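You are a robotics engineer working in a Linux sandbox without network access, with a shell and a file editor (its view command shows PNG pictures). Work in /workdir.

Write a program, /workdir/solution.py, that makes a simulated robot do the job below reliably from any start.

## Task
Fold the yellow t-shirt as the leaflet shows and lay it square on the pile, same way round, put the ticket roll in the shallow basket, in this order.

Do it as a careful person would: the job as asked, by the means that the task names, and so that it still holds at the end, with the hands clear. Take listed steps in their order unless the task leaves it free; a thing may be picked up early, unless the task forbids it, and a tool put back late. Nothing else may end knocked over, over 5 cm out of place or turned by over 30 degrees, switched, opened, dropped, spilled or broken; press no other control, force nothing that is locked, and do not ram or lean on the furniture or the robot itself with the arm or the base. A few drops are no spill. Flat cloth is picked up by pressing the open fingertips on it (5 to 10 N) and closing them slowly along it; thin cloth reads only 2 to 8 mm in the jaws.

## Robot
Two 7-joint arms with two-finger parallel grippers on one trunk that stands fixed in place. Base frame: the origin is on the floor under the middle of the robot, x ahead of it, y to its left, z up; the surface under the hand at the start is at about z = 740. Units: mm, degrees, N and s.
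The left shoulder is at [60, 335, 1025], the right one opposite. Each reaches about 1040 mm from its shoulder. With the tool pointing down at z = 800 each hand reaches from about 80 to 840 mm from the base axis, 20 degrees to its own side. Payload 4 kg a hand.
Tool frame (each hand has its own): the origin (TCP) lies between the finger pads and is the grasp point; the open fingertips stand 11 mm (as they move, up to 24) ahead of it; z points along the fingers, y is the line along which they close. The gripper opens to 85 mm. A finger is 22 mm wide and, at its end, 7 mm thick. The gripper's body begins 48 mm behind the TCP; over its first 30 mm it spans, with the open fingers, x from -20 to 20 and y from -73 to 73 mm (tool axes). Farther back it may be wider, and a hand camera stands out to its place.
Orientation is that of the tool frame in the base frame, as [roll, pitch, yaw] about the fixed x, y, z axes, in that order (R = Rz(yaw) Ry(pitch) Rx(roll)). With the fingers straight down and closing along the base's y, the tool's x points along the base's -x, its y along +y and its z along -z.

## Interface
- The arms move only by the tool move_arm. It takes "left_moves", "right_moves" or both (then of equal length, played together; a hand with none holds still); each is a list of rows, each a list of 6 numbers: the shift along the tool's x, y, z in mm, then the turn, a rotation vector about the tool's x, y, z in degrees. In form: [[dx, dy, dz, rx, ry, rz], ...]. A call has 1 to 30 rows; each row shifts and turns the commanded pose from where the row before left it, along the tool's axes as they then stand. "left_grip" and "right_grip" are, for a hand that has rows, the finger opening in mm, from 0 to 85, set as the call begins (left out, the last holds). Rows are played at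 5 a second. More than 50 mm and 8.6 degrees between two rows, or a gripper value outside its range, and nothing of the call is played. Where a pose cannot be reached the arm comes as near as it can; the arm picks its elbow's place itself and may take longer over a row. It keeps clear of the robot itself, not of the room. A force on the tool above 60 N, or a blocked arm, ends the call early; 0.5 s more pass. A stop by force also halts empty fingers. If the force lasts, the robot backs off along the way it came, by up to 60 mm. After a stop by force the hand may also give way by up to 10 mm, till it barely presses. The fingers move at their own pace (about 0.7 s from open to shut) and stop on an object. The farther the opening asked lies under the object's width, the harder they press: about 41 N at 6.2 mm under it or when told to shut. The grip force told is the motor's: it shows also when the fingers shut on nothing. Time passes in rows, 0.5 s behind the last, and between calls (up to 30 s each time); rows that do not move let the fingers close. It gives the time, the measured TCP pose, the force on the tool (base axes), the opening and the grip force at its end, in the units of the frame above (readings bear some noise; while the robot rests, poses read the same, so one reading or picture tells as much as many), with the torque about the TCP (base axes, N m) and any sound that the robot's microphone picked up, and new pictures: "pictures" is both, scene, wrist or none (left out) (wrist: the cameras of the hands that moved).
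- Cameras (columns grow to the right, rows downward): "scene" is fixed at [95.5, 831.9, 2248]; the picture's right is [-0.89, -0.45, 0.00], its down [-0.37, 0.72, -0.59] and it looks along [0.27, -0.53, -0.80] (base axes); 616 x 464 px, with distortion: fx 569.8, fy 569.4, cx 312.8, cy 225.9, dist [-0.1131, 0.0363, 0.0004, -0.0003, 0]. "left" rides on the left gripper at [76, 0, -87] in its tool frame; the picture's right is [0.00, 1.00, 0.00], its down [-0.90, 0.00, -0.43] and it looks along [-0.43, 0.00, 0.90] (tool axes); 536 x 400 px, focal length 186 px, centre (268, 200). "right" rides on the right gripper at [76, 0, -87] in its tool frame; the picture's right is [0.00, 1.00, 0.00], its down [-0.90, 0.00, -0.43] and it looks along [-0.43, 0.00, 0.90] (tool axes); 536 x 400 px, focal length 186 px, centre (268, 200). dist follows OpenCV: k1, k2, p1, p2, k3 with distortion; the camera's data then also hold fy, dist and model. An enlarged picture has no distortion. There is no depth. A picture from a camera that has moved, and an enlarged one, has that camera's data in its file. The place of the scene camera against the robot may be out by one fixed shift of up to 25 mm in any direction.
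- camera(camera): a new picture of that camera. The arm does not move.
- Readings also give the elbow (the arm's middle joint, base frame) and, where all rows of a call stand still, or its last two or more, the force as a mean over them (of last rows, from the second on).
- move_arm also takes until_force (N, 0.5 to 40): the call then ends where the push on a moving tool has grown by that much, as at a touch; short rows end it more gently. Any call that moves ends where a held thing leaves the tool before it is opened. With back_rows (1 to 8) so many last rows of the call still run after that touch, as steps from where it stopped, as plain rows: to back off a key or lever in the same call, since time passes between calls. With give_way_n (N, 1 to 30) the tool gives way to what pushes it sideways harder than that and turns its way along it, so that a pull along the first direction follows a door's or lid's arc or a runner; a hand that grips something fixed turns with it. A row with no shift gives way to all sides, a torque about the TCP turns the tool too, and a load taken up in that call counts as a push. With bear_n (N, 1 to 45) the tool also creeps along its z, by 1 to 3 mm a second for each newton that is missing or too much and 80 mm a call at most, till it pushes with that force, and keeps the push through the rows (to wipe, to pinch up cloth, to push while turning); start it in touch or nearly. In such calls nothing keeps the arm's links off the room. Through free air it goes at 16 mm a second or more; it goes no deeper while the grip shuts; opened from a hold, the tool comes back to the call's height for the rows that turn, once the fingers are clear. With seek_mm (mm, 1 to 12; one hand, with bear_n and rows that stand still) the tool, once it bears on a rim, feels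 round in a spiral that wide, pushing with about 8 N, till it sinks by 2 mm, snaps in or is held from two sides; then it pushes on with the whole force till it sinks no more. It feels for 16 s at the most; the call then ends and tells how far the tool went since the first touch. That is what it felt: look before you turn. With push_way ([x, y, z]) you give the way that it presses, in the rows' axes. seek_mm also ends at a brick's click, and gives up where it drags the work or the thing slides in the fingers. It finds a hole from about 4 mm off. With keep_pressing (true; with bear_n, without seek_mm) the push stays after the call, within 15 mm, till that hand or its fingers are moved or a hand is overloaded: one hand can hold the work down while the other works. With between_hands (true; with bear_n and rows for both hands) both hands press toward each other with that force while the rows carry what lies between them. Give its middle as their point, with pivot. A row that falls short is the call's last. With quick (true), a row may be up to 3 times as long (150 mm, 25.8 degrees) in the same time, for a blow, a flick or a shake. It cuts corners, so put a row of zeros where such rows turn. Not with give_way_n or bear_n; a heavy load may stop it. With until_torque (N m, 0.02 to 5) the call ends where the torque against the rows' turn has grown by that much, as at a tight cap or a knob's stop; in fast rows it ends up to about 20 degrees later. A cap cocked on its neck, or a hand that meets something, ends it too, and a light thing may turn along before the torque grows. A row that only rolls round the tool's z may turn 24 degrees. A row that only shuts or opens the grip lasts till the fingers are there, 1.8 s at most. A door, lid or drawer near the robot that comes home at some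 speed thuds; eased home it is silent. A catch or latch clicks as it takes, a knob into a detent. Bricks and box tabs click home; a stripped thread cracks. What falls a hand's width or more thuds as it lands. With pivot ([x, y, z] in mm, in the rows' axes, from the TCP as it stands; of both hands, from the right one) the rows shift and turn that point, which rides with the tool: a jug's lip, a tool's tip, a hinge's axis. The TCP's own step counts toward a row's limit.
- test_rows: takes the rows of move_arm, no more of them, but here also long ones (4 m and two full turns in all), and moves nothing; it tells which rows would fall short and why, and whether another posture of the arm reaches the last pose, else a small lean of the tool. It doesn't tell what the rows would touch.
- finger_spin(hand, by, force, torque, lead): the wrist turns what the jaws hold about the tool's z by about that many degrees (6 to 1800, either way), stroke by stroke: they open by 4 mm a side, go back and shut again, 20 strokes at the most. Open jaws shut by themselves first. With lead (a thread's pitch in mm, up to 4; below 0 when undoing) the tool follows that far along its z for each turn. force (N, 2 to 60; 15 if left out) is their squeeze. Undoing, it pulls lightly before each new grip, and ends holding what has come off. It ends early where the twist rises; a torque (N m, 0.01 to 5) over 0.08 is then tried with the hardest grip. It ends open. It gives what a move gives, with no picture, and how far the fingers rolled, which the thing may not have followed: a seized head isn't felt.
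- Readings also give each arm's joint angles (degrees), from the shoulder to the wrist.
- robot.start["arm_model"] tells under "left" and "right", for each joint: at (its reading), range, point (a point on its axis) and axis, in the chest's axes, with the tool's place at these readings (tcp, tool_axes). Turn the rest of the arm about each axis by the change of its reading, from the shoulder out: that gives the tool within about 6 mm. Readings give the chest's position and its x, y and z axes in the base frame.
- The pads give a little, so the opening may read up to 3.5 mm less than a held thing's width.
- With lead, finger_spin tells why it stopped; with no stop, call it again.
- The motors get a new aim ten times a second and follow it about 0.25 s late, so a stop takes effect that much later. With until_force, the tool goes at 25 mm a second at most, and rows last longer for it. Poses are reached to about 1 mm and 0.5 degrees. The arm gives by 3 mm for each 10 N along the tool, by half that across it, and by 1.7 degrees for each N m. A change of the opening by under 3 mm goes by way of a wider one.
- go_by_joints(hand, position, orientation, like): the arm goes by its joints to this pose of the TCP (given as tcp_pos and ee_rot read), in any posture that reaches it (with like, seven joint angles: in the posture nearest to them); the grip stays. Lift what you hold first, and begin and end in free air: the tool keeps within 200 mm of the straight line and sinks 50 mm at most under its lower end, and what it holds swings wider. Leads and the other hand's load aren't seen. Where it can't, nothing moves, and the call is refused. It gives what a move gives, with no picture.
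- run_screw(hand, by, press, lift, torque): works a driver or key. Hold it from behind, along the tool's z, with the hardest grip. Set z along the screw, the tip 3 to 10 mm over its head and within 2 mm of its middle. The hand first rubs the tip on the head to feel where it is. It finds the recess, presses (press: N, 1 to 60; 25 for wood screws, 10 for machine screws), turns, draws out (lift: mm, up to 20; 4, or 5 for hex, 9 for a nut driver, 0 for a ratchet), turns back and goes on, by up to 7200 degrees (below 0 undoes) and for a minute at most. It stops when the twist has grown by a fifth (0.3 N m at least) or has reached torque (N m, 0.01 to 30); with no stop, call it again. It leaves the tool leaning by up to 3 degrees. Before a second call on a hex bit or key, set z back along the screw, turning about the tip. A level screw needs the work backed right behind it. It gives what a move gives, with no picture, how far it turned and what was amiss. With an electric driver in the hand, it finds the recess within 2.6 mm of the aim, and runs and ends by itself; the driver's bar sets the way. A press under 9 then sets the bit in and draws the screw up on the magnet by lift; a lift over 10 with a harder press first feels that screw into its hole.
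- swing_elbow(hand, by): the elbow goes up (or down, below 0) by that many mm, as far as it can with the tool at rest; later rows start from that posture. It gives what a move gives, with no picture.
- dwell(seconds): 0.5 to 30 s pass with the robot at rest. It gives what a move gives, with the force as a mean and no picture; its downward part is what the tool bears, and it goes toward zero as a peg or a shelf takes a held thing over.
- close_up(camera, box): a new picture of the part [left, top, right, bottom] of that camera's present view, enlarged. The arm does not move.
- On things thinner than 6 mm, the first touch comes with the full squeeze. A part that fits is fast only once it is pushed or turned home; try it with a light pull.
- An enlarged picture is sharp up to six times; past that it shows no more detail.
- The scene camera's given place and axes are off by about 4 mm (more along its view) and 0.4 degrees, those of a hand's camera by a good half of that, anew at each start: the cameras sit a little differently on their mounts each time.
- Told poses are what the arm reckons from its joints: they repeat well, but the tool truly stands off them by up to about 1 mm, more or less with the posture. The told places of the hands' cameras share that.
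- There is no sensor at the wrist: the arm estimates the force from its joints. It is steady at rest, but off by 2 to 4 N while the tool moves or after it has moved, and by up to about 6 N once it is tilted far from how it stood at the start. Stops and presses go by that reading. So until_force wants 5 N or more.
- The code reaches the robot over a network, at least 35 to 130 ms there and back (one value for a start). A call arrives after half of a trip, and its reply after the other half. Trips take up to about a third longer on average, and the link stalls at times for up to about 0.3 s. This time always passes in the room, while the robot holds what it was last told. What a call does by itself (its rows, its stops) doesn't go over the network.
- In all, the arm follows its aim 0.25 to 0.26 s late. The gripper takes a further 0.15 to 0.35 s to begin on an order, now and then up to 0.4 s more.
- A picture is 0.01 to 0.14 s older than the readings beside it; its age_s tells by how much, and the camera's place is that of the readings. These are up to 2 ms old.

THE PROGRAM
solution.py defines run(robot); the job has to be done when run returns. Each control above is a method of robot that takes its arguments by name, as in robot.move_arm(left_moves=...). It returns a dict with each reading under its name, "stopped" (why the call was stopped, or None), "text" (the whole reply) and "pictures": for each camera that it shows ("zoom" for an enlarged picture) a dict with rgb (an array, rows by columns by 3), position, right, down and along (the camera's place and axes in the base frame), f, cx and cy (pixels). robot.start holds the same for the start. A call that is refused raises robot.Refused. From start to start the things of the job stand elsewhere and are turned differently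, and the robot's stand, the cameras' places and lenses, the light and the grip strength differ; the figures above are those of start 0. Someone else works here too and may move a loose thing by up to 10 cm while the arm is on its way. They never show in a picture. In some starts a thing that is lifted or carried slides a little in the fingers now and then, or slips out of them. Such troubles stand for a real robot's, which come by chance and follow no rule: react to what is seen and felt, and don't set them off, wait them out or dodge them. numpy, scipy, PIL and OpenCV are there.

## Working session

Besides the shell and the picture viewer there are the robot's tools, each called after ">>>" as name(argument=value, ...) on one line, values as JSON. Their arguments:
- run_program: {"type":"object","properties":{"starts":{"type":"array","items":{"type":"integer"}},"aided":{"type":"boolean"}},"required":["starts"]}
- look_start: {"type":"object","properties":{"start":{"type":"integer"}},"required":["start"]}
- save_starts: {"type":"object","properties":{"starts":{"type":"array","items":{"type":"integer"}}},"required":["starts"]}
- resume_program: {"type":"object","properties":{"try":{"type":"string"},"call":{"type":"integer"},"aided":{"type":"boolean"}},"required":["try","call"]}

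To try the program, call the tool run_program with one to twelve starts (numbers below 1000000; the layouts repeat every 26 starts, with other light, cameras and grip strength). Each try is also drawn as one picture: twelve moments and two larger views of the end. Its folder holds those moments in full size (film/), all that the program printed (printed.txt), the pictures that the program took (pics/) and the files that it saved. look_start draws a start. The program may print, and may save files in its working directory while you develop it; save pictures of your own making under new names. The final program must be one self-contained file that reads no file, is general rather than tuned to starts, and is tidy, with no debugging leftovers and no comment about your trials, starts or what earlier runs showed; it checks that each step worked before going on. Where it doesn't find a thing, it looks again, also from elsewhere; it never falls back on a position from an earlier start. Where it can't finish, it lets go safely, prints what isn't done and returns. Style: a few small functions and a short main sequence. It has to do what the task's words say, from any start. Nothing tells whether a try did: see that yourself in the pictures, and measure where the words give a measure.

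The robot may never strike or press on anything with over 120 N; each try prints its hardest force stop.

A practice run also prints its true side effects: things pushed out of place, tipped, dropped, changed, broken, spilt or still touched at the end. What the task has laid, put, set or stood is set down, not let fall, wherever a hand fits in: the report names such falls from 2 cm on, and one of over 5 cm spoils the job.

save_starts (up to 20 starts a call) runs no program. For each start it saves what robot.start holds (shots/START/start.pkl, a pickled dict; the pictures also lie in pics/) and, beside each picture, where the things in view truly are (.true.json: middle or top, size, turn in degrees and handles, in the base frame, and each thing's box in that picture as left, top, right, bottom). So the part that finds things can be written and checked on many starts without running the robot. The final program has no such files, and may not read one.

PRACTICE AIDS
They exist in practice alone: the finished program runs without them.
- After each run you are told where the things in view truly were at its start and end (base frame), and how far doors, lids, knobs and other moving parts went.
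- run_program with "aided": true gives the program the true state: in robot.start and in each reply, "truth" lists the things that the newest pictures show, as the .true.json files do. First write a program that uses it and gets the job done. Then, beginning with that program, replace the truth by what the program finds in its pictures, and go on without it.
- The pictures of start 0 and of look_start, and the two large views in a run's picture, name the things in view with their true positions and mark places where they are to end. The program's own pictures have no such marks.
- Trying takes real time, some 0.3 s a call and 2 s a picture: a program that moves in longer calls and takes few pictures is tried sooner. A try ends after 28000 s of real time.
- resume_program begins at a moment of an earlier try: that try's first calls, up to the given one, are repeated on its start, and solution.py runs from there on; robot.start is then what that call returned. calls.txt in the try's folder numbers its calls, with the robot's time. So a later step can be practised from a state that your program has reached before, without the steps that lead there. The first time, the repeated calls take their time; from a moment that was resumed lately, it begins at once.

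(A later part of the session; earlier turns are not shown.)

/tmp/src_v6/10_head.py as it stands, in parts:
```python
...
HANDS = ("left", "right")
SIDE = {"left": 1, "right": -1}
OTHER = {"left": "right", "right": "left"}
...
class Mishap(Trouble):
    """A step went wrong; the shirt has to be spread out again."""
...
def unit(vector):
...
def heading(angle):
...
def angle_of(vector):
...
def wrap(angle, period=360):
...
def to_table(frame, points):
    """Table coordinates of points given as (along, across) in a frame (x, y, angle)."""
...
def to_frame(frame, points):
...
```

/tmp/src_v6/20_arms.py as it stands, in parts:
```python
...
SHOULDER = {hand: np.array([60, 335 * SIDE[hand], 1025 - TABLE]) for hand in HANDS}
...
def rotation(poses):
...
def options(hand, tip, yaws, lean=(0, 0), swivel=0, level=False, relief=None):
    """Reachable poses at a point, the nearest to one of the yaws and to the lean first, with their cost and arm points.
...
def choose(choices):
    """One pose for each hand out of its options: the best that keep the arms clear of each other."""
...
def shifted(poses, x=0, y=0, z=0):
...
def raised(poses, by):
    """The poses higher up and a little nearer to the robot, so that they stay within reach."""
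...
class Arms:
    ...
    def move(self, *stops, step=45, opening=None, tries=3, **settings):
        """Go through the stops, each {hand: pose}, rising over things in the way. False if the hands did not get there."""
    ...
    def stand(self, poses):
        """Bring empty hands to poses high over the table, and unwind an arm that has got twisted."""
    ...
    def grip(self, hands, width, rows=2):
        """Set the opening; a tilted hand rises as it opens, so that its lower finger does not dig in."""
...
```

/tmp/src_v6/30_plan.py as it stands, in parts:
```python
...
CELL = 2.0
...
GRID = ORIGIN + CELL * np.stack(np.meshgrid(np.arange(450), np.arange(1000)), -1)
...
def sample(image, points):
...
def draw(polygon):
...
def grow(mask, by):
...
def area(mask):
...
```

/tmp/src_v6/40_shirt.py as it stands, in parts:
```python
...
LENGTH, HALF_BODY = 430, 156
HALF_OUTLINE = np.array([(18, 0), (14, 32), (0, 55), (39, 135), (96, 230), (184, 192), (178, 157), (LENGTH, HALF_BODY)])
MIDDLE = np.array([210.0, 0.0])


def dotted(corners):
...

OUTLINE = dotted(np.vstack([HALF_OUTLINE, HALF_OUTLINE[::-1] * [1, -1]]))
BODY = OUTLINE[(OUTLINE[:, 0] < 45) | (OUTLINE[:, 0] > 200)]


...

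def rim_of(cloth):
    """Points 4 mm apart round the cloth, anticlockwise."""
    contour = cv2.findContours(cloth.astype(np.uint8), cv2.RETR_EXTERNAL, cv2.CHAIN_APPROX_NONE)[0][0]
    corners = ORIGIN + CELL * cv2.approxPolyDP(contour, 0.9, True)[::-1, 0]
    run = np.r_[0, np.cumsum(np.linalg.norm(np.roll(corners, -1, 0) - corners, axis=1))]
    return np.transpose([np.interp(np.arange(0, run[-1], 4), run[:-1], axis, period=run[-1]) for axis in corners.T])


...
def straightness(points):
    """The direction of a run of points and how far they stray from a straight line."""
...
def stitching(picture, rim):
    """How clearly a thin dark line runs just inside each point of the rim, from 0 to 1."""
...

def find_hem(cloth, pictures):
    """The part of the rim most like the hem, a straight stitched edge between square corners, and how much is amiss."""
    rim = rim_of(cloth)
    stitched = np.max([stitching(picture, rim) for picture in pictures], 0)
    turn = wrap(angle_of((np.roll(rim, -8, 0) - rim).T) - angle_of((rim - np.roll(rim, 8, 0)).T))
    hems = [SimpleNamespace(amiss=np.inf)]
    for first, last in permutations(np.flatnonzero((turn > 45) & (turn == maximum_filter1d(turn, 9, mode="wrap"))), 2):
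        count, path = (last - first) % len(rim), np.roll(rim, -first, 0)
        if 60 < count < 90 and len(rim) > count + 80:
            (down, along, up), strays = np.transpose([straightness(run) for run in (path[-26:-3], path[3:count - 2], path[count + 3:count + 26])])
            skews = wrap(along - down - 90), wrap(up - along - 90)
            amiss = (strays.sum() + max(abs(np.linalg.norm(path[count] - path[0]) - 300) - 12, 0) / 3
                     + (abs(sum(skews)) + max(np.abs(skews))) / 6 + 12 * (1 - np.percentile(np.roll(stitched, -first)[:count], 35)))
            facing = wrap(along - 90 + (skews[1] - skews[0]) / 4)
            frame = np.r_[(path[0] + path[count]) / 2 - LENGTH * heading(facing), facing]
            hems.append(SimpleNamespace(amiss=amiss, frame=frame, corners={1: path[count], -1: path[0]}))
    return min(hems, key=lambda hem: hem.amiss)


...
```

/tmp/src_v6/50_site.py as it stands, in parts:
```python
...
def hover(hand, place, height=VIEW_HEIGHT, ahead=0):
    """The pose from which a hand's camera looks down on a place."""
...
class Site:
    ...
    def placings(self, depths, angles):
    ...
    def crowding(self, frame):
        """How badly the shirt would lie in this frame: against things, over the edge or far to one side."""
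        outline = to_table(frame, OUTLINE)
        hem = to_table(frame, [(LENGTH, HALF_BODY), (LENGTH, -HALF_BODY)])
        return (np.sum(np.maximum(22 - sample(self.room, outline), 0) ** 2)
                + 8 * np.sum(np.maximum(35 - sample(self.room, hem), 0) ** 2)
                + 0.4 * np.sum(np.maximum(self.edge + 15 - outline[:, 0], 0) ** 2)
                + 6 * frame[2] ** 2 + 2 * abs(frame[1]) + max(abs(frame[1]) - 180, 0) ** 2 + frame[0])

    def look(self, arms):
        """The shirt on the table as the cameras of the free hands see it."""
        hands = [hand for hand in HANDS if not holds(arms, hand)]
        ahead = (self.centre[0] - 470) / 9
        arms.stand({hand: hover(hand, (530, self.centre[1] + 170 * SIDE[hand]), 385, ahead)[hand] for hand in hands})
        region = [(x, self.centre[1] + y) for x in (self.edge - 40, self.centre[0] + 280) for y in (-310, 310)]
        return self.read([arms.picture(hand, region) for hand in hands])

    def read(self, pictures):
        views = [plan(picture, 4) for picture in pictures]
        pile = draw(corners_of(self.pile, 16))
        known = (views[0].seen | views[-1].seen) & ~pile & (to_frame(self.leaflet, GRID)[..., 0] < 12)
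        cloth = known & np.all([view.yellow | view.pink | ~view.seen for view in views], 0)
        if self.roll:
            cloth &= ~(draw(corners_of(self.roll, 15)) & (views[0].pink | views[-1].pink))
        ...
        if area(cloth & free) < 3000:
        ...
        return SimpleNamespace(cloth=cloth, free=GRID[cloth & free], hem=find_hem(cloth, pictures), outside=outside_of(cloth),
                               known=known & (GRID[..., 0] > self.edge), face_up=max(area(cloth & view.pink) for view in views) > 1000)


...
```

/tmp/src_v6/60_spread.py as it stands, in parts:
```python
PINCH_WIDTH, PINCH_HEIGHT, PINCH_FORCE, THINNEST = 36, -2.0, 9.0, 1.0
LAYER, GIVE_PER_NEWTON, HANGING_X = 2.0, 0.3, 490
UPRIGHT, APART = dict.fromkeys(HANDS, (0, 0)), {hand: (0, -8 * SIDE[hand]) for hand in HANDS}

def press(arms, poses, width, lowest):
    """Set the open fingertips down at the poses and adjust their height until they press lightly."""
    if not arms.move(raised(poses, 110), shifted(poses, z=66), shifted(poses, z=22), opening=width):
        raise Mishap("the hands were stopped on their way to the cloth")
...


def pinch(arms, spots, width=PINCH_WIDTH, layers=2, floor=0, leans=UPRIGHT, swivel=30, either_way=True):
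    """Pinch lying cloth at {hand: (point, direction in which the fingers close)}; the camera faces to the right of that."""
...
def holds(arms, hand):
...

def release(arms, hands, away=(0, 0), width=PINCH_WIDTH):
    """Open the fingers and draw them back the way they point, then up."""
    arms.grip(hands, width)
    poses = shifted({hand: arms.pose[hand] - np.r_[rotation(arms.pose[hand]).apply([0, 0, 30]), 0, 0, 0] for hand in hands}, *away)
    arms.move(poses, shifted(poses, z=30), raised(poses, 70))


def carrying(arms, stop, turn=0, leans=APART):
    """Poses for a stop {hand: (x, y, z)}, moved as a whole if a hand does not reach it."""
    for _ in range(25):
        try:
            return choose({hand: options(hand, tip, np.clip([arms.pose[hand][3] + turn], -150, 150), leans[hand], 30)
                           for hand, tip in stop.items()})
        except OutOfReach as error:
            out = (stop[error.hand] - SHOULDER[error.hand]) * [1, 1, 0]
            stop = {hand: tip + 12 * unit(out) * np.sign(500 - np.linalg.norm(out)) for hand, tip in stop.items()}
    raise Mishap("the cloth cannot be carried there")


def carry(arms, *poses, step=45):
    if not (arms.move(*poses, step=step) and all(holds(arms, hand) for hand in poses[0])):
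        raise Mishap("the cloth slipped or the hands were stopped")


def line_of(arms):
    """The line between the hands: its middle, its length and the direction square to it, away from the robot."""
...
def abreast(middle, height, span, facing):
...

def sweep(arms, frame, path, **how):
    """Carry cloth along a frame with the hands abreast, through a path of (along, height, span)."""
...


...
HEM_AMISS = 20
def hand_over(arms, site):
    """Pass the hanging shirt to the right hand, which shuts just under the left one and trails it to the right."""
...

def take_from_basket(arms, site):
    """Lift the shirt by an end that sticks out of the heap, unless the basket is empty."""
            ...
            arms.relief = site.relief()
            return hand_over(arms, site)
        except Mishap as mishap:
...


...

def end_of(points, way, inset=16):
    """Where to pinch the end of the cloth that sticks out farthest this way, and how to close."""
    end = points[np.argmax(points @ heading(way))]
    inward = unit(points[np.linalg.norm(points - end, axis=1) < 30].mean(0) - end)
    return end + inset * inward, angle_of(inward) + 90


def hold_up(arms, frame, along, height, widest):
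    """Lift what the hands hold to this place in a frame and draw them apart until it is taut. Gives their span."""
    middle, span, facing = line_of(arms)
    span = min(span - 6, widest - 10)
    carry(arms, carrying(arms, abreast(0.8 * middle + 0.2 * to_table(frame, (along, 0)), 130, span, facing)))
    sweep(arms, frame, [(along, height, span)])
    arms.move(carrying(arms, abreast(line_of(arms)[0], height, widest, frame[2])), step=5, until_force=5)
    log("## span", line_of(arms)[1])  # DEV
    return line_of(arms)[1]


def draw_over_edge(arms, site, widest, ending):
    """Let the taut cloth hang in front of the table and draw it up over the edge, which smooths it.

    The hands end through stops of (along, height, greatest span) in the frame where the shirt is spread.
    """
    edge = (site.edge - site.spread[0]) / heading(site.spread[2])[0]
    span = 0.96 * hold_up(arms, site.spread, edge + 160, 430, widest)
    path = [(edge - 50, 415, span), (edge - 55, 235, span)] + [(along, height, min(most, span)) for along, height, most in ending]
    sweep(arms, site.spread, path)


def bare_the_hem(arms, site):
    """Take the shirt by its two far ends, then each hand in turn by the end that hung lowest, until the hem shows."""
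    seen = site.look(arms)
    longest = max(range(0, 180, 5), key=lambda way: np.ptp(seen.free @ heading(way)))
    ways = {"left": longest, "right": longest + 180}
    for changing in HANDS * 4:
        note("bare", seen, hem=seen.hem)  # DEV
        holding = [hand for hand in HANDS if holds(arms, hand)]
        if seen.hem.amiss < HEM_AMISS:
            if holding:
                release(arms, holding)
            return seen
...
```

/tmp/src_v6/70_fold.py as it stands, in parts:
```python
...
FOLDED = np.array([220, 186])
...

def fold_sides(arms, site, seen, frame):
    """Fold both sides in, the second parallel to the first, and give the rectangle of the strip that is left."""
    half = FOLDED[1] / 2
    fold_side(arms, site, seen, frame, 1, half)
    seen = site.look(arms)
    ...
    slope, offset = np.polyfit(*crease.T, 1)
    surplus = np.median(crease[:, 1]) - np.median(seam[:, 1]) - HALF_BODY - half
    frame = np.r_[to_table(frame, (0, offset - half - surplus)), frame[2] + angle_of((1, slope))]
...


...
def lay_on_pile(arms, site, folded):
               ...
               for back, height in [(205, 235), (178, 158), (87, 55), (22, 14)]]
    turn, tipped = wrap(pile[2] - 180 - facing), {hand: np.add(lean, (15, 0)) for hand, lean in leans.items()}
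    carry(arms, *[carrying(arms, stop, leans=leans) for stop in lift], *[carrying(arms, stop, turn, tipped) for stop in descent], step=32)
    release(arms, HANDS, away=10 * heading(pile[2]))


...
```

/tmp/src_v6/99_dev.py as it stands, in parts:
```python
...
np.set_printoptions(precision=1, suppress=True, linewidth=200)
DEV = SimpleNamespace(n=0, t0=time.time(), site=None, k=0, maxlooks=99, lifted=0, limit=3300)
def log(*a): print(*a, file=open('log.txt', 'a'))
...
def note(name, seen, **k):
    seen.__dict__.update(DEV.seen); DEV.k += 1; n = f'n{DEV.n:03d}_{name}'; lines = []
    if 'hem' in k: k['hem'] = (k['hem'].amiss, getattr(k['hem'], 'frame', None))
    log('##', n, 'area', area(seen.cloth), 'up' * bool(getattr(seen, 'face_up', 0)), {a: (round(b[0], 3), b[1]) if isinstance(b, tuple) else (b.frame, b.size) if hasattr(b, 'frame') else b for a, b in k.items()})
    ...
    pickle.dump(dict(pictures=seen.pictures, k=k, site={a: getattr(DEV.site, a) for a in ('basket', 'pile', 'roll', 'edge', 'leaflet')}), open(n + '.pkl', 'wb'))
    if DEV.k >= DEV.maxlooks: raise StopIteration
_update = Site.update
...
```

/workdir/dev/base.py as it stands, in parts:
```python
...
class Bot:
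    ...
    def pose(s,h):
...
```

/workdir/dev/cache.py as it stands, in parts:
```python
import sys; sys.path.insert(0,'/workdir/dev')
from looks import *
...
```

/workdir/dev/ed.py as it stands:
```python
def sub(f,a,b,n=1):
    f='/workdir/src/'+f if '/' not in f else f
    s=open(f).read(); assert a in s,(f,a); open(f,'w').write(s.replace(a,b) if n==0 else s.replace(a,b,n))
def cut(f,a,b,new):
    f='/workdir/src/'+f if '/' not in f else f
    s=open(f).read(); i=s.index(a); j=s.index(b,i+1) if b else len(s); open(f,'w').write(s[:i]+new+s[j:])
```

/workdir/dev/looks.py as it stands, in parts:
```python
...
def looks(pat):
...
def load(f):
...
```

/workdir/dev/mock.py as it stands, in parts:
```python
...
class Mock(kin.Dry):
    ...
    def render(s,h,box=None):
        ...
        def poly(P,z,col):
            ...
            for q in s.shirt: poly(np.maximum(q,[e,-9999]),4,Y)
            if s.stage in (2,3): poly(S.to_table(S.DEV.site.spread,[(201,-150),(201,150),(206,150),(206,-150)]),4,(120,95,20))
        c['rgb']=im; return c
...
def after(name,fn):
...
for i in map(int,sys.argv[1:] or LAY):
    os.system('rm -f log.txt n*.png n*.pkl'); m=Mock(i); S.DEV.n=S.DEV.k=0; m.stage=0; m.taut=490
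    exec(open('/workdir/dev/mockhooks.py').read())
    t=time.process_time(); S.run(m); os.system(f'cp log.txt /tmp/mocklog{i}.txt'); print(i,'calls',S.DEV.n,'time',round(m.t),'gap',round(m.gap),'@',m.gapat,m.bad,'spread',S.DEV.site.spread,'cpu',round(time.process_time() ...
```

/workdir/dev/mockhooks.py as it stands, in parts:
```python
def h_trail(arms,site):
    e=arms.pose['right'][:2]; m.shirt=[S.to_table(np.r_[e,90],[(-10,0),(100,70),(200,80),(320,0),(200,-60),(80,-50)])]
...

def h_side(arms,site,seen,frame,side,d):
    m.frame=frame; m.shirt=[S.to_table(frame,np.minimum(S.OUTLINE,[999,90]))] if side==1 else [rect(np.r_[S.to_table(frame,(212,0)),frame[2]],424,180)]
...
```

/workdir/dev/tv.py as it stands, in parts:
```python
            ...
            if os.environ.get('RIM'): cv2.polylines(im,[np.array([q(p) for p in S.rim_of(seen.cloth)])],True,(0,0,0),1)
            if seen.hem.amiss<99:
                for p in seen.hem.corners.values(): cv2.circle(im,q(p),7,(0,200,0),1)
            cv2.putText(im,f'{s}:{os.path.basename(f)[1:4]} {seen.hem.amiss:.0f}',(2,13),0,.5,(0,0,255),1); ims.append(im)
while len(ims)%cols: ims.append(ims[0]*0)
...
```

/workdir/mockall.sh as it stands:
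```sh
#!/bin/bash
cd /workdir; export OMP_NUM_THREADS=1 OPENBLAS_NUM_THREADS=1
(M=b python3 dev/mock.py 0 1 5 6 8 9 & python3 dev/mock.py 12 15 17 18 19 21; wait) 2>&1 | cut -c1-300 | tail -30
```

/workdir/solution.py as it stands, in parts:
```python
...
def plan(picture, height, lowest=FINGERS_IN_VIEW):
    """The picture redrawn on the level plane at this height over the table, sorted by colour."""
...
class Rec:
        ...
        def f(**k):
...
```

```bash
cd /workdir && cat > /tmp/e.py <<'E'
import sys; sys.path.insert(0,'/workdir/dev')
from ed import *
# ---- shirt shape
cut('40_shirt.py','BODY = OUTLINE','def rim_of','\n\n')
cut('40_shirt.py','def find_hem',None,'''def end_of(points, way, inset=16):
    """Where to pinch the end of the cloth that sticks out farthest this way, and the way that end points."""
    end = points[np.argmax(points @ heading(way))]
    outward = unit(end - points[np.linalg.norm(points - end, axis=1) < 30].mean(0))
    return end - inset * outward, angle_of(outward)


def find_hem(cloth, pictures):
    """The way the hem points, if the rim shows it: a straight stitched edge across the whole width of the body."""
    rim, points = rim_of(cloth), GRID[::2, ::2][cloth[::2, ::2]]
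    stitched = np.max([stitching(picture, rim) for picture in pictures], 0)
    least, hem = HEM_AMISS, None
    for first in range(0, len(rim), 2):
        run = np.arange(first, first + 54) % len(rim)
        direction, stray = straightness(rim[run])
        along, across = to_frame(np.r_[rim[run].mean(0), direction - 90], points).T
        width = np.ptp(across[along > -130]) + 2 * CELL
        filled = 4 * area(along > -130) / (130 * width)
        amiss = (stray + 12 * (1 - np.percentile(stitched[run], 35)) + max(abs(width - 309) - 20, 0) / 4
                 + max(along.max() - 10, 0) / 2 + 30 * max(0.95 - filled, 0))
        if amiss < least:
            least, hem = amiss, wrap(direction - 90)
    DEV.amiss = least  # DEV
    return hem


def find_body(cloth, frame):
    """The frame of the shirt, lying about in this frame, from its side seams; its width; and how much of the seams runs evenly."""
    for _ in range(2):
        along, across = to_frame(frame, GRID[cloth]).T
        collar = np.percentile(along, 98) + 8 - LENGTH
        rows = collar + np.arange(210, 391, 10)
        left, right = np.transpose([np.percentile(across[np.argsort(abs(along - row))[:300]], [100, 0]) for row in rows])
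        width = np.median(left - right)
        even = abs(left - right - width) < 10
        slope, offset = np.polyfit(rows, (left + right) / 2, 1, w=even + 0.01)
        frame = np.r_[to_table(frame, (collar, offset + slope * collar)), frame[2] + angle_of((1, slope))]
    return SimpleNamespace(frame=frame, width=width, even=even.mean())


def lies_open(seen, body):
    """Whether the cloth fills the shirt's outline, the sleeves apart, and keeps within it."""
    outline, trunk = (draw(to_table(body.frame, points)) for points in (OUTLINE, OUTLINE.clip([0, -HALF_BODY], [LENGTH, HALF_BODY])))
    bare, spare = trunk & seen.known & (seen.outside > 22), seen.cloth & seen.known & ~grow(outline, 10)
    log("## open", area(bare), area(spare), body)  # DEV
    return abs(body.width - 310) < 24 and body.even > 0.7 and area(bare) < 2000 and area(spare) < 4000
''')
sub('40_shirt.py','MIDDLE = np.array([210.0, 0.0])\n','MIDDLE = np.array([210.0, 0.0])\nHEM_AMISS = 7.5\n')
# ---- site
sub('50_site.py','''        outline = to_table(frame, OUTLINE)
''','''        outline, within = to_table(frame, OUTLINE), to_table(frame, OUTLINE * [1, 0] + OUTLINE[::-1] * 0)
''')
cut('50_site.py','        outline, within','        hem = to_table','        outline = to_table(frame, OUTLINE)\n')
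sub('50_site.py','''                + 8 * np.sum(np.maximum(35''','''                + 1e5 * np.sum(sample(self.room, to_table(frame, WITHIN)) < 0)
                + 8 * np.sum(np.maximum(35''')
sub('40_shirt.py','HALF_OUTLINE[::-1] * [1, -1]]))\n','HALF_OUTLINE[::-1] * [1, -1]]))\nWITHIN = np.array(list(product(range(60, 400, 40), range(-120, 121, 40))))\n')
sub('50_site.py','(self.centre[0] - 470) / 9','(self.centre[0] - 450) / 9')
# ---- handling
cut('60_spread.py','LAYER, GIVE','\n\ndef press','''LAYER, GIVE_PER_NEWTON = 2.0, 0.3
UPRIGHT, APART = dict.fromkeys(HANDS, (0, 0)), {hand: (0, -8 * SIDE[hand]) for hand in HANDS}
UNTURNED = dict.fromkeys(HANDS, 0)
''')
cut('60_spread.py','def release','def carry(','''def release(arms, hands, away=(0, 0), width=PINCH_WIDTH):
    """Open those of the hands that are at the cloth and draw them back the way they point, then up."""
    if hands := [hand for hand in hands if arms.opening[hand] == 0 or arms.pose[hand][2] < 70]:
        arms.grip(hands, width)
        poses = shifted({hand: arms.pose[hand] - np.r_[rotation(arms.pose[hand]).apply([0, 0, 30]), 0, 0, 0] for hand in hands}, *away)
        arms.move(poses, shifted(poses, z=30), raised(poses, 70))


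def carrying(arms, stop, turns=UNTURNED, leans=APART):
    """Poses for a stop {hand: (x, y, z)}, moved as a whole if a hand does not reach it."""
    for _ in range(25):
        try:
            return choose({hand: options(hand, tip, np.clip([arms.pose[hand][3] + turns[hand]], -150, 150), leans[hand], 30)
                           for hand, tip in stop.items()})
        except OutOfReach as error:
            out = (stop[error.hand] - SHOULDER[error.hand]) * [1, 1, 0]
            stop = {hand: tip + 12 * unit(out) * np.sign(500 - np.linalg.norm(out)) for hand, tip in stop.items()}
    raise Mishap("the cloth cannot be carried there")


''')
cut('60_spread.py','def sweep','def take_from_basket','''def sweep(arms, frame, path, turns=UNTURNED):
    """Carry cloth along a frame with the hands abreast, through a path of (along, height, span)."""
    carry(arms, *[carrying(arms, abreast(to_table(frame, (along, 0)), height, span, frame[2]), turns) for along, height, span in path])


def stand_aside(arms, site, hand):
    arms.stand(hover(hand, (500, site.centre[1] + 480 * SIDE[hand])))


def trail(arms, site, hand):
    """Lift the shirt by one hand and lay it out in a line toward that hand's side, keeping hold of it."""
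    shape = [(0, y) for y in range(-210, 211, 30)] + [(x, y) for x in (-50, 50) for y in (-130, 0, 130)]

    def crowding(frame):
        points = to_table(frame, shape)
        room = np.minimum(sample(site.room, points), points[:, 0] - site.edge)
        return np.sum(np.maximum(50 - room, 0) ** 2) + frame[2] ** 2 + 3 * np.linalg.norm(frame[:2] - site.centre)
    line, start = min(site.placings(range(120, 300, 15), range(-45, 46, 5)), key=crowding), arms.pose[hand]
    end = next(end for end in range(200, -1, -5) if sample(site.room, to_table(line, (0, SIDE[hand] * end))) > 60 or end == 0)
    turns = {hand: wrap(line[2] + 90 - start[3], 180)}
    path = [(-170, 510), (-170, 410), (end - 130, 125), (end - 14, 24), (end, 15)]
    carry(arms, *[carrying(arms, {hand: np.r_[start[:2], max(height, start[2])]}) for height in (250, 520)],
          *[carrying(arms, {hand: np.r_[to_table(line, (0, SIDE[hand] * across)), height]}, turns) for across, height in path])


def lower(arms, site):
    """Set down whatever cloth the hands still hold, in the free place, and let go of it."""
    for hand in HANDS:
        if holds(arms, hand) and (arms.pose[hand][2] > 70 or arms.pose[hand][0] < site.edge + 60):
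            release(arms, [OTHER[hand]])
            stand_aside(arms, site, OTHER[hand])
            with suppress(Mishap):
                trail(arms, site, hand)
    release(arms, HANDS)


# ---------------------------------------------------------------- spreading the shirt out

''')
sub('60_spread.py','return hand_over(arms, site)','return trail(arms, site, "left")')
cut('60_spread.py','def end_of',None,'''def hold_up(arms, ends, frame, along, widest):
    """Pinch ends {hand: (point, way it points)}, lift them to this place in a frame and draw the cloth taut. Gives a slack span."""
    pinch(arms, {hand: (point, outward + 90) for hand, (point, outward) in ends.items()})
    middle, span, facing = line_of(arms)
    turns = {hand: frame[2] - facing - 40 * SIDE[hand] - wrap(outward - facing - 90 * SIDE[hand]) for hand, (_, outward) in ends.items()}
    span = min(span - 6, widest - 10)
    carry(arms, carrying(arms, abreast(0.8 * middle + 0.2 * to_table(frame, (along, 0)), 130, span, facing)))
    sweep(arms, frame, [(along, 430, span)], {**UNTURNED, **turns})
    arms.move(carrying(arms, abreast(line_of(arms)[0], 430, widest, frame[2])), step=5, until_force=5)
    log("## span", line_of(arms)[1], turns)  # DEV
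    return 0.96 * line_of(arms)[1]


def draw_over_edge(arms, site, ends, widest, depth):
    """Let the shirt hang by two ends in front of the table and draw it up over the edge, which smooths it, at most so deep."""
    edge = (site.edge - site.spread[0]) / heading(site.spread[2])[0]
    span, end = hold_up(arms, ends, site.spread, edge + 160, widest), min(edge + depth, LENGTH - 24)
    sweep(arms, site.spread, [(edge - 50, 415, span), (edge - 55, 235, span), (end - 190, 105, span),
                              (end - 14, 22, min(span, 360)), (end, 6, min(span, 350))])


def bare_the_hem(arms, site):
    """Take the shirt by its two far ends, then each hand in turn by the end that hung lowest, until the hem shows."""
    seen = site.look(arms)
    longest = max(range(0, 180, 5), key=lambda way: np.ptp(seen.free @ heading(way)))
    ways = {"left": longest, "right": longest + 180}
    for changing in HANDS * 4:
        note("bare", seen, hem=seen.hem)  # DEV
        if seen.hem is not None:
            release(arms, HANDS)
            return seen
        draw_over_edge(arms, site, {hand: end_of(seen.free, ways[hand]) for hand in HANDS if not holds(arms, hand)}, 510, 355)
        release(arms, [changing])
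        seen, ways = site.look(arms), dict.fromkeys(HANDS, site.spread[2] + 180)
    raise Mishap("the hem did not show")


def lay_by_hem(arms, site, seen, hem, face_up):
    """Lay the shirt face down, hem away; if the arms would cross for that, give it a quarter turn toward it."""
    along = seen.free @ heading(hem)
    corners = [end_of(seen.free[along > along.max() - 100], hem + turn) for turn in ((-45, 45) if face_up else (45, -45))]
    facing = wrap(angle_of(corners[0][0] - corners[1][0]) - 90)
    if abs(facing) > 115:
        frame = np.r_[site.edge + 190, site.centre[1], -85 * np.sign(facing)]
        span = hold_up(arms, dict(zip(HANDS, corners[::-1])), frame, -150, 300)
        sweep(arms, frame, [(-110, 350, span), (130, 60, span), (150, 8, span)])
    else:
        draw_over_edge(arms, site, dict(zip(HANDS, corners)), 300, LENGTH)
    release(arms, HANDS)


def spread_out(arms, site):
    """Regrasp and lay the shirt until it lies flat and face down, collar toward the robot. Gives what is seen and its body."""
    seen = bare_the_hem(arms, site)
    hem = seen.hem
    for _ in range(4):
        lay_by_hem(arms, site, seen, hem, seen.face_up)
        seen = site.look(arms)
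        body = find_body(seen.cloth, site.spread)
        note("spread", seen, hem=seen.hem, fit=(body.width, body.frame))  # DEV
        if not seen.face_up and abs(wrap(seen.hem or 0)) < 40 and lies_open(seen, body):
            return seen, body
        if (hem := seen.hem) is None:
            break
    raise Mishap("the shirt does not lie flat")
''')
sub('70_fold.py','def fold_sides(arms, site, seen, frame):','def fold_sides(arms, site, seen, body):')
sub('70_fold.py','    half = FOLDED[1] / 2\n','    frame, half = body.frame, FOLDED[1] / 2\n')
sub('70_fold.py','- HALF_BODY - half','- body.width / 2 - half')
sub('70_fold.py','''    turn, tipped = wrap(pile[2] - 180 - facing), {''','''    turns, tipped = dict.fromkeys(HANDS, wrap(pile[2] - 180 - facing)), {''')
sub('70_fold.py','stop, turn, tipped','stop, turns, tipped')
sub('99_dev.py',"k['hem'] = (k['hem'].amiss, getattr(k['hem'], 'frame', None))","k['hem'] = k['hem'] and f\"{DEV.amiss:.0f}@{k['hem']:.0f}\"; DEV.bare += 1")
sub('99_dev.py',"if DEV.k >= DEV.maxlooks:","if DEV.k >= DEV.maxlooks or (name == 'bare' and not k['hem'] and DEV.bare >= DEV.maxbare):")
sub('99_dev.py',"maxlooks=99,","maxlooks=99, bare=0, maxbare=5,")
E
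python3 /tmp/e.py; ./build.sh; sed -n 1,25p src/40_shirt.py; python3 - <<'E'
import pickle
T=pickle.load(open('/workdir/dev/truth.pkl','rb')); print(type(T)); 
k=list(T)[17] if isinstance(T,dict) else 17; print(k,str(T[k])[:1500])
E
```

```text
# ---------------------------------------------------------------- the shirt's shape
# Points of the shirt are (along, across), from the middle of the collar toward the hem.

LENGTH, HALF_BODY = 430, 156
HALF_OUTLINE = np.array([(18, 0), (14, 32), (0, 55), (39, 135), (96, 230), (184, 192), (178, 157), (LENGTH, HALF_BODY)])
MIDDLE = np.array([210.0, 0.0])
HEM_AMISS = 7.5


def dotted(corners):
    return np.vstack([np.linspace(a, b, int(np.linalg.norm(np.subtract(b, a)) // 12) + 1, endpoint=False)
                      for a, b in zip(corners, corners[1:])])


OUTLINE = dotted(np.vstack([HALF_OUTLINE, HALF_OUTLINE[::-1] * [1, -1]]))
WITHIN = np.array(list(product(range(60, 400, 40), range(-120, 121, 40))))


def rim_of(cloth):
    """Points 4 mm apart round the cloth, anticlockwise."""
    contour = cv2.findContours(cloth.astype(np.uint8), cv2.RETR_EXTERNAL, cv2.CHAIN_APPROX_NONE)[0][0]
    corners = ORIGIN + CELL * cv2.approxPolyDP(contour, 0.9, True)[::-1, 0]
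    run = np.r_[0, np.cumsum(np.linalg.norm(np.roll(corners, -1, 0) - corners, axis=1))]
    return np.transpose([np.interp(np.arange(0, run[-1], 4), run[:-1], axis, period=run[-1]) for axis in corners.T])

<class 'dict'>
17 [{'name': 'yellow t-shirt', 'centre': [473.0, 387.0, 782.0], 'corners': [[381.0, 431.0, 756.0], [428.0, 301.0, 761.0], [560.0, 355.0, 811.0], [491.0, 486.0, 752.0]], 'top_z': 867.0, 'own_corners': [[445.0, 360.0, 746.0], [473.0, 412.0, 745.0], [476.0, 475.0, 745.0], [503.0, 323.0, 745.0]], 'lies_open': 0.17, 'neck': [477.0, 432.0, 796.0], 'box': [210, 103, 306, 213]}, {'name': 'ticket roll', 'centre': [617.0, -170.0, 755.0], 'size': [54.0, 51.0, 30.0], 'yaw': 45.0, 'tilt': 0, 'foot_top_z': [740.0, 770.0], 'box': [3, 207, 44, 233]}, {'name': 'shallow basket', 'centre': [464.0, 391.0, 770.0], 'size': [236.0, 206.0, 60.0], 'yaw': -108.0, 'tilt': 0, 'foot_top_z': [740.0, 800.0], 'box': [186, 74, 338, 220]}, {'name': 'raffle lollipop carton', 'centre': [780.0, 425.0, 890.0], 'size': [150.0, 100.0, 100.0], 'yaw': -92.0, 'tilt': 0, 'foot_top_z': [840.0, 940.0], 'box': [235, 282, 319, 333]}, {'name': 'raffle lollipop carton', 'centre': [780.0, 425.0, 790.0], 'size': [150.0, 100.0, 100.0], 'yaw': -88.0, 'tilt': 0, 'foot_top_z': [740.0, 840.0], 'box': [241, 251, 308, 284]}]
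```

```bash
cd /workdir && python3 - <<'E'
import sys; sys.path.insert(0,'/workdir/dev')
from ed import *
cut('/workdir/dev/mockhooks.py','def h_trail','def h_side','''def h_trail(arms,site,hand):
    e=arms.pose[hand][:2]; m.shirt=[S.to_table(np.r_[e,S.angle_of(site.centre-e)],[(-10,0),(100,70),(200,80),(390,0),(200,-60),(80,-50)])]
def h_lay(arms,site,*a):
    m.stage+=1; m.taut=320; f=np.r_[S.line_of(arms)[0],site.spread[2]]; m.stitch=None
    if m.stage==1: m.shirt=[S.to_table(f,[(10,190),(10,-190),(-120,-140),(-270,-70),(-200,100)])]
    elif m.stage==2:
        g=np.r_[0,0,f[2]-102.5]; g[:2]=S.to_table(f,(12,-168))-S.to_table(g,(430,156)); m.shirt=[S.to_table(g,S.OUTLINE)]; m.stitch=g
    else: m.frame=site.spread+[-5,3,1]; m.shirt=[S.to_table(m.frame,S.OUTLINE)]
after('trail',h_trail); after('draw_over_edge',h_lay); m.stitch=None

''')
sub('/workdir/dev/mock.py',"if s.stage in (2,3): poly(S.to_table(S.DEV.site.spread,[(201,-150),(201,150),(206,150),(206,-150)]),4,(120,95,20))","if s.stitch is not None: poly(S.to_table(s.stitch,[(415,-150),(415,150),(418,150),(418,-150)]),4,(120,95,20))")
sub('/workdir/dev/tv.py',"""            if seen.hem.amiss<99:
                for p in seen.hem.corners.values(): cv2.circle(im,q(p),7,(0,200,0),1)
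""","""            if seen.hem is not None:
                a=seen.free@S.heading(seen.hem)
                for t in (45,-45): cv2.circle(im,q(S.end_of(seen.free[a>a.max()-100],seen.hem+t)[0]),7,(0,200,0),1)
""")
sub('/workdir/dev/tv.py',"seen.hem.amiss:.0f","S.DEV.amiss:.0f")
E
time ./mockall.sh
cat > /tmp/h5.py <<'E'
import sys; sys.path.insert(0,'/workdir')
from solution import *
C=pickle.load(open('/tmp/looks.pkl','rb')); U=lambda b:np.unpackbits(b).reshape(1000,450)>0
o={True:[],False:[]}
for k,d in C.items():
    cloth=U(d['cloth']); pics=pickle.load(open(d['f'],'rb'))['pictures']; h=find_hem(cloth,pics)
    if h is None: continue
    H=d['tr'][0][:2,:2]; up=bool((H[0]-H[1])@heading(h+90)<0); v=plan(pics[0],4); inner=grow(cloth,-20)
    r,g,b=np.moveaxis(v.rgb[inner]/np.median(v.rgb[inner],0),-1,0)
    o[up].append(f'{area(cloth&v.pink):.0f}/{area(r<0.8*g):.0f}'+(' '+k[:10])*bool(np.linalg.norm(H[0]-H[1])<200 or abs((H[0]-H[1])@heading(h))>100))
print(o)
E
cd /tmp; python3 h5.py
```

```text
0 calls 142 time 240 gap 5 @ 76 [] spread [ 208.  -144.9   -4. ] cpu 20
1 calls 27 time 38 gap 328 @ 26 [] spread [292.    4.8   4. ] cpu 4
5 calls 27 time 40 gap 345 @ 26 [] spread [ 338.  -243.1    0. ] cpu 3
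6 calls 27 time 38 gap 336 @ 26 [] spread [388. -15.   8.] cpu 4
8 calls 25 time 37 gap 257 @ 24 [] spread [280.  -87.7   4. ] cpu 3
9 calls 27 time 40 gap 292 @ 26 [] spread [ 280.  -191.8  -12. ] cpu 3
12 calls 152 time 252 gap 10 @ 84 [] spread [ 394. -190.    0.] cpu 21
15 calls 27 time 39 gap 351 @ 26 [] spread [188.  229.7  -4. ] cpu 5
17 calls 27 time 39 gap 286 @ 26 [] spread [262.  45.   0.] cpu 5
18 calls 27 time 40 gap 325 @ 26 [] spread [ 274.  -190.2    0. ] cpu 5
19 calls 27 time 38 gap 329 @ 26 [] spread [286.  18.  16.] cpu 6
21 calls 25 time 36 gap 353 @ 24 [] spread [232.   24.8   0. ] cpu 5
{True: ['1320/496', '284/380', '0/0', '0/0', '0/56', '0/60 019 5:066_', '0/212 020 21:050', '1708/612 020 9:090_', '744/0', '0/0', '0/0', '16/316', '0/0 021 9:143_'], False: ['0/0', '0/0', '0/0', '0/0', '0/0', '0/0', '0/0', '0/0', '152/0', '1188/0', '0/0', '0/0', '0/0', '0/0', '0/0', '0/0', '0/0', '124/0', '0/0', '0/0', '0/0', '0/0 019 12:045', '0/0', '0/0', '0/0 019 15:042', '0/0', '852/0', '1260/0', '236/0', '0/0', '0/0', '0/0', '0/0', '0/0', '0/0']}
real	0m47.351s
user	1m22.192s
sys	0m2.489s
```

```bash
cd /workdir && python3 - <<'E'
import sys; sys.path.insert(0,'/workdir/dev')
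from ed import *
sub('/workdir/dev/mock.py',"S.DEV.n=S.DEV.k=0","S.DEV.n=S.DEV.k=S.DEV.bare=0")
sub('50_site.py',"face_up=max(area(cloth & view.pink) for view in views) > 1000)","face_up=any(lettered(view, cloth) for view in views))")
sub('40_shirt.py','def find_body','''def lettered(view, cloth):
    """Whether the green lettering of the shirt's front shows."""
    red, green, _ = view.rgb[grow(cloth, -20) & view.seen].T + 1.0
    return len(red) > 0 and area(red / green < 0.75 * np.median(red / green)) > 40


def find_body''')
E
./build.sh; ./mockall.sh; grep -e '^## [ns]' -e '!!' /tmp/mocklog12.txt | cut -c1-150
```

```text
0 calls 142 time 240 gap 5 @ 76 [] spread [ 208.  -144.9   -4. ] cpu 21
1 calls 141 time 237 gap 0 @ 67 [] spread [292.    4.8   4. ] cpu 22
5 calls 150 time 246 gap 16 @ 40 [] spread [ 338.  -243.1    0. ] cpu 21
6 calls 145 time 239 gap 7 @ 78 [] spread [388. -15.   8.] cpu 22
8 calls 140 time 237 gap 14 @ 76 [] spread [280.  -87.7   4. ] cpu 20
9 calls 148 time 246 gap 35 @ 100 [] spread [ 280.  -191.8  -12. ] cpu 21
12 calls 152 time 252 gap 10 @ 84 [] spread [ 394. -190.    0.] cpu 25
15 calls 142 time 240 gap 10 @ 54 [] spread [188.  229.7  -4. ] cpu 24
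17 calls 141 time 238 gap 2 @ 67 [] spread [262.  45.   0.] cpu 24
18 calls 145 time 243 gap 34 @ 97 [] spread [ 274.  -190.2    0. ] cpu 23
19 calls 146 time 241 gap 20 @ 77 [] spread [286.  18.  16.] cpu 22
21 calls 139 time 234 gap 8 @ 65 [] spread [232.   24.8   0. ] cpu 23
## site [626.9 151.7 -55.2] [ 569.9 -680.   190.2] [220.4 182.6] [ 779. -462.    0.] 394.0 [ 859.9 -230.     0. ] spread [ 394. -190.    0.]
## site [626.9 151.9 -55. ] [ 569.9 -680.   190.2] [220.4 182.6] [ 779. -462.    0.] 394.0 [ 859.9 -230.     0. ] spread [ 394. -190.    0.]
## n029_bare area 34200.0  {'hem': None}
## span 490.13038157902764 {'right': np.float64(18.64901975234656)}
## n041_bare area 70288.0  {'hem': None}
## span 311.2576160673153 {'left': np.float64(-152.7848019656261)}
## n053_bare area 140920.0  {'hem': '1@-102'}
## span 300.0 {'left': np.float64(106.09058457317569), 'right': np.float64(95.71312302279108)}
## n072_spread area 142084.0  {'hem': None, 'fit': (np.float64(312.098), array([ 388.4, -187.1,    1.1]))}
## n083_side area 108864.0  {'fit': (np.float64(-4.339), array([ 388.4, -187. ,    1.1]))}
## n094_box area 76656.0  {'box': (array([ 601.1, -183. ,    1.1]), array([423.7, 180.8])), 'bulge': 1, 'dent': 2}
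## slid [6.  0.1] pull 31.017252432735518
## n109_box area 39616.0  {'box': (array([ 534.6, -184.2,    1.1]), array([219.4, 180.6])), 'bulge': 1, 'dent': 2}
!! unwind left [  28.2   31.2  -30.7   55.7 -164.5  -96.4  126.7]
## n126_pile area 41032.0  {'pile': (array([ 569.8, -680.1,  190.1]), array([220. , 182.6])), 'overhang': 17, 'printed': (2716, None), 'at': array([-0
## n137_pile area 41036.0  {'pile': (array([ 569.8, -680.1,  190.1]), array([220. , 182.6])), 'overhang': 17, 'printed': (2712, None), 'at': array([-0
```

```bash
cd /workdir && ./lg /tmp/mocklog12.txt 22 70 150 | grep -v press
```

```text
24 [7|28.1] pinch>grip l[571 210 765][-46 0 0]  w4 
25 [7|29.2] take_from_basket l[571 210 845][-46 0 0]  w4 
26 [9|35.9] trail>carry l[563 -315 1104][-85 16 -39]  w4 
27 [9|39] trail>carry l[543 -22 779][-85 0 -9]  w4 
28 [9|41.1] look>stand r[458 -360 1148][0 18 0]  w85.0 
## n029_bare area 34200.0 {'hem': None}
33 [9|47.5] pinch>grip r[672 -369 760][-69 0 0]  w4 
34 [9|48.8] hold_up>carry l[533 -23 894][-85 0 -9]  w4 r[660 -369 894][-69 0 9]  w4 
35 [9|51.1] sweep>carry l[551 -3 1193][-85 6 -15]  w4 r[553 -373 1194][-50 3 6]  w4 
36 [10|54.4] draw_over_edge>hold_up l[553 60 1193][-85 3 -12]  w4 r[552 -439 1194][-50 6 9]  w4 force 
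## span 490.13038157902764 {'right': (18.64901975234656)}
37 [11|59.7] sweep>carry l[745 -11 769][-85 9 -9]  w4 r[749 -369 770][-50 0 9]  w4 GUARD 16
38 [11|60.8] release>grip l[745 -11 772][-85 9 -9]  w36.0 
39 [11|62.1] bare_the_hem>release l[727 -7 871][-85 9 -9]  w36.0 
40 [11|65.2] look>stand l[458 -20 1148][0 18 0]  w85.0 
## n041_bare area 70288.0 {'hem': None}
45 [11|71.4] pinch>grip l[490 -254 761][8 12 2]  w4 
46 [11|72.9] hold_up>carry l[484 -227 894][8 0 -9]  w4 r[733 -344 894][-50 0 9]  w4 
47 [11|77.8] sweep>carry l[550 -47 1193][-145 9 -18]  w4 r[553 -329 1194][-50 3 9]  w4 
48 [12|79.3] draw_over_edge>hold_up l[551 -27 1193][-145 8 -17]  w4 r[553 -349 1194][-50 4 9]  w4 force 
## span 311.2576160673153 {'left': (-152.7848019656261)}
49 [13|84.4] sweep>carry l[745 -34 769][-145 9 -15]  w4 r[749 -343 770][-50 0 9]  w4 
50 [13|85.5] release>grip r[749 -343 771][-50 0 9]  w36.0 
51 [13|86.8] bare_the_hem>release r[735 -348 871][-50 0 9]  w36.0 
52 [13|89.3] look>stand r[458 -360 1148][0 18 0]  w85.0 
## n053_bare area 140920.0 {'hem': '1@-102'}
54 [13|90.4] release>grip l[745 -34 774][-145 9 -15]  w36.0 
55 [13|91.7] bare_the_hem>release l[727 -27 872][-145 9 -15]  w36.0 
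63 [13|102.3] pinch>grip l[741 -327 753][-56 28 -42]  w4 r[471 -281 760][34 0 0]  w4 
64 [13|103.8] hold_up>carry l[725 -304 886][-56 30 -36]  w4 r[463 -261 894][34 0 9]  w4 
65 [14|107.5] sweep>carry l[549 -45 1193][50 12 -12]  w4 r[553 -334 1194][130 3 9]  w4 
66 [14|108.6] draw_over_edge>hold_up l[550 -34 1193][50 9 -15]  w4 r[553 -344 1194][130 3 9]  w4 
## span 300.0 {'left': (106.09058457317569),'right': (95.71312302279108)}
67 [15|113.9] sweep>carry l[793 -40 768][50 18 -15]  w4 r[796 -338 769][130 9 9]  w4 
68 [15|115] release>grip l[793 -40 774][50 18 -15]  w36.0 r[796 -338 773][130 9 9]  w36.0 
69 [15|116.3] lay_by_hem>release l[770 -32 872][50 18 -15]  w36.0 r[778 -342 872][130 9 9]  w36.0 
70 [15|120.6] look>stand l[458 -20 1148][0 18 0]  w85.0 r[458 -360 1148][0 18 0]  w85.0 
## n072_spread area 142084.0 {'hem': None,'fit': ((312.098),([388.4,-187.1,1.1]))}
## open 0.0 0.0 namespace(frame=([388.4,-187.1,1.1]),width=(312.0984692824338),even=(1.0))
## fold_side [388.4 -187.1 1.1] 1 93.0 [79. 179.6 417.6 142.6]
```

```bash
cd /workdir && sed -i 's/path = \[(-170, 510), (-170, 410),/path = [(-200, 500), (-200, 455),/' src/60_spread.py && ./build.sh && ./mockall.sh | cut -c1-60
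```

```text
0 calls 142 time 240 gap 5 @ 76 [] spread [ 208.  -144.9   -
1 calls 141 time 237 gap 0 @ 67 [] spread [292.    4.8   4. 
5 calls 150 time 247 gap 16 @ 40 [] spread [ 338.  -243.1   
6 calls 145 time 239 gap 7 @ 78 [] spread [388. -15.   8.] c
8 calls 140 time 237 gap 14 @ 76 [] spread [280.  -87.7   4.
9 calls 148 time 247 gap 35 @ 100 [] spread [ 280.  -191.8  
12 calls 152 time 252 gap 10 @ 84 [] spread [ 394. -190.    
15 calls 142 time 240 gap 10 @ 54 [] spread [188.  229.7  -4
17 calls 141 time 238 gap 2 @ 67 [] spread [262.  45.   0.] 
18 calls 145 time 243 gap 34 @ 97 [] spread [ 274.  -190.2  
19 calls 146 time 241 gap 20 @ 77 [] spread [286.  18.  16.]
21 calls 139 time 234 gap 8 @ 65 [] spread [232.   24.8   0.
```

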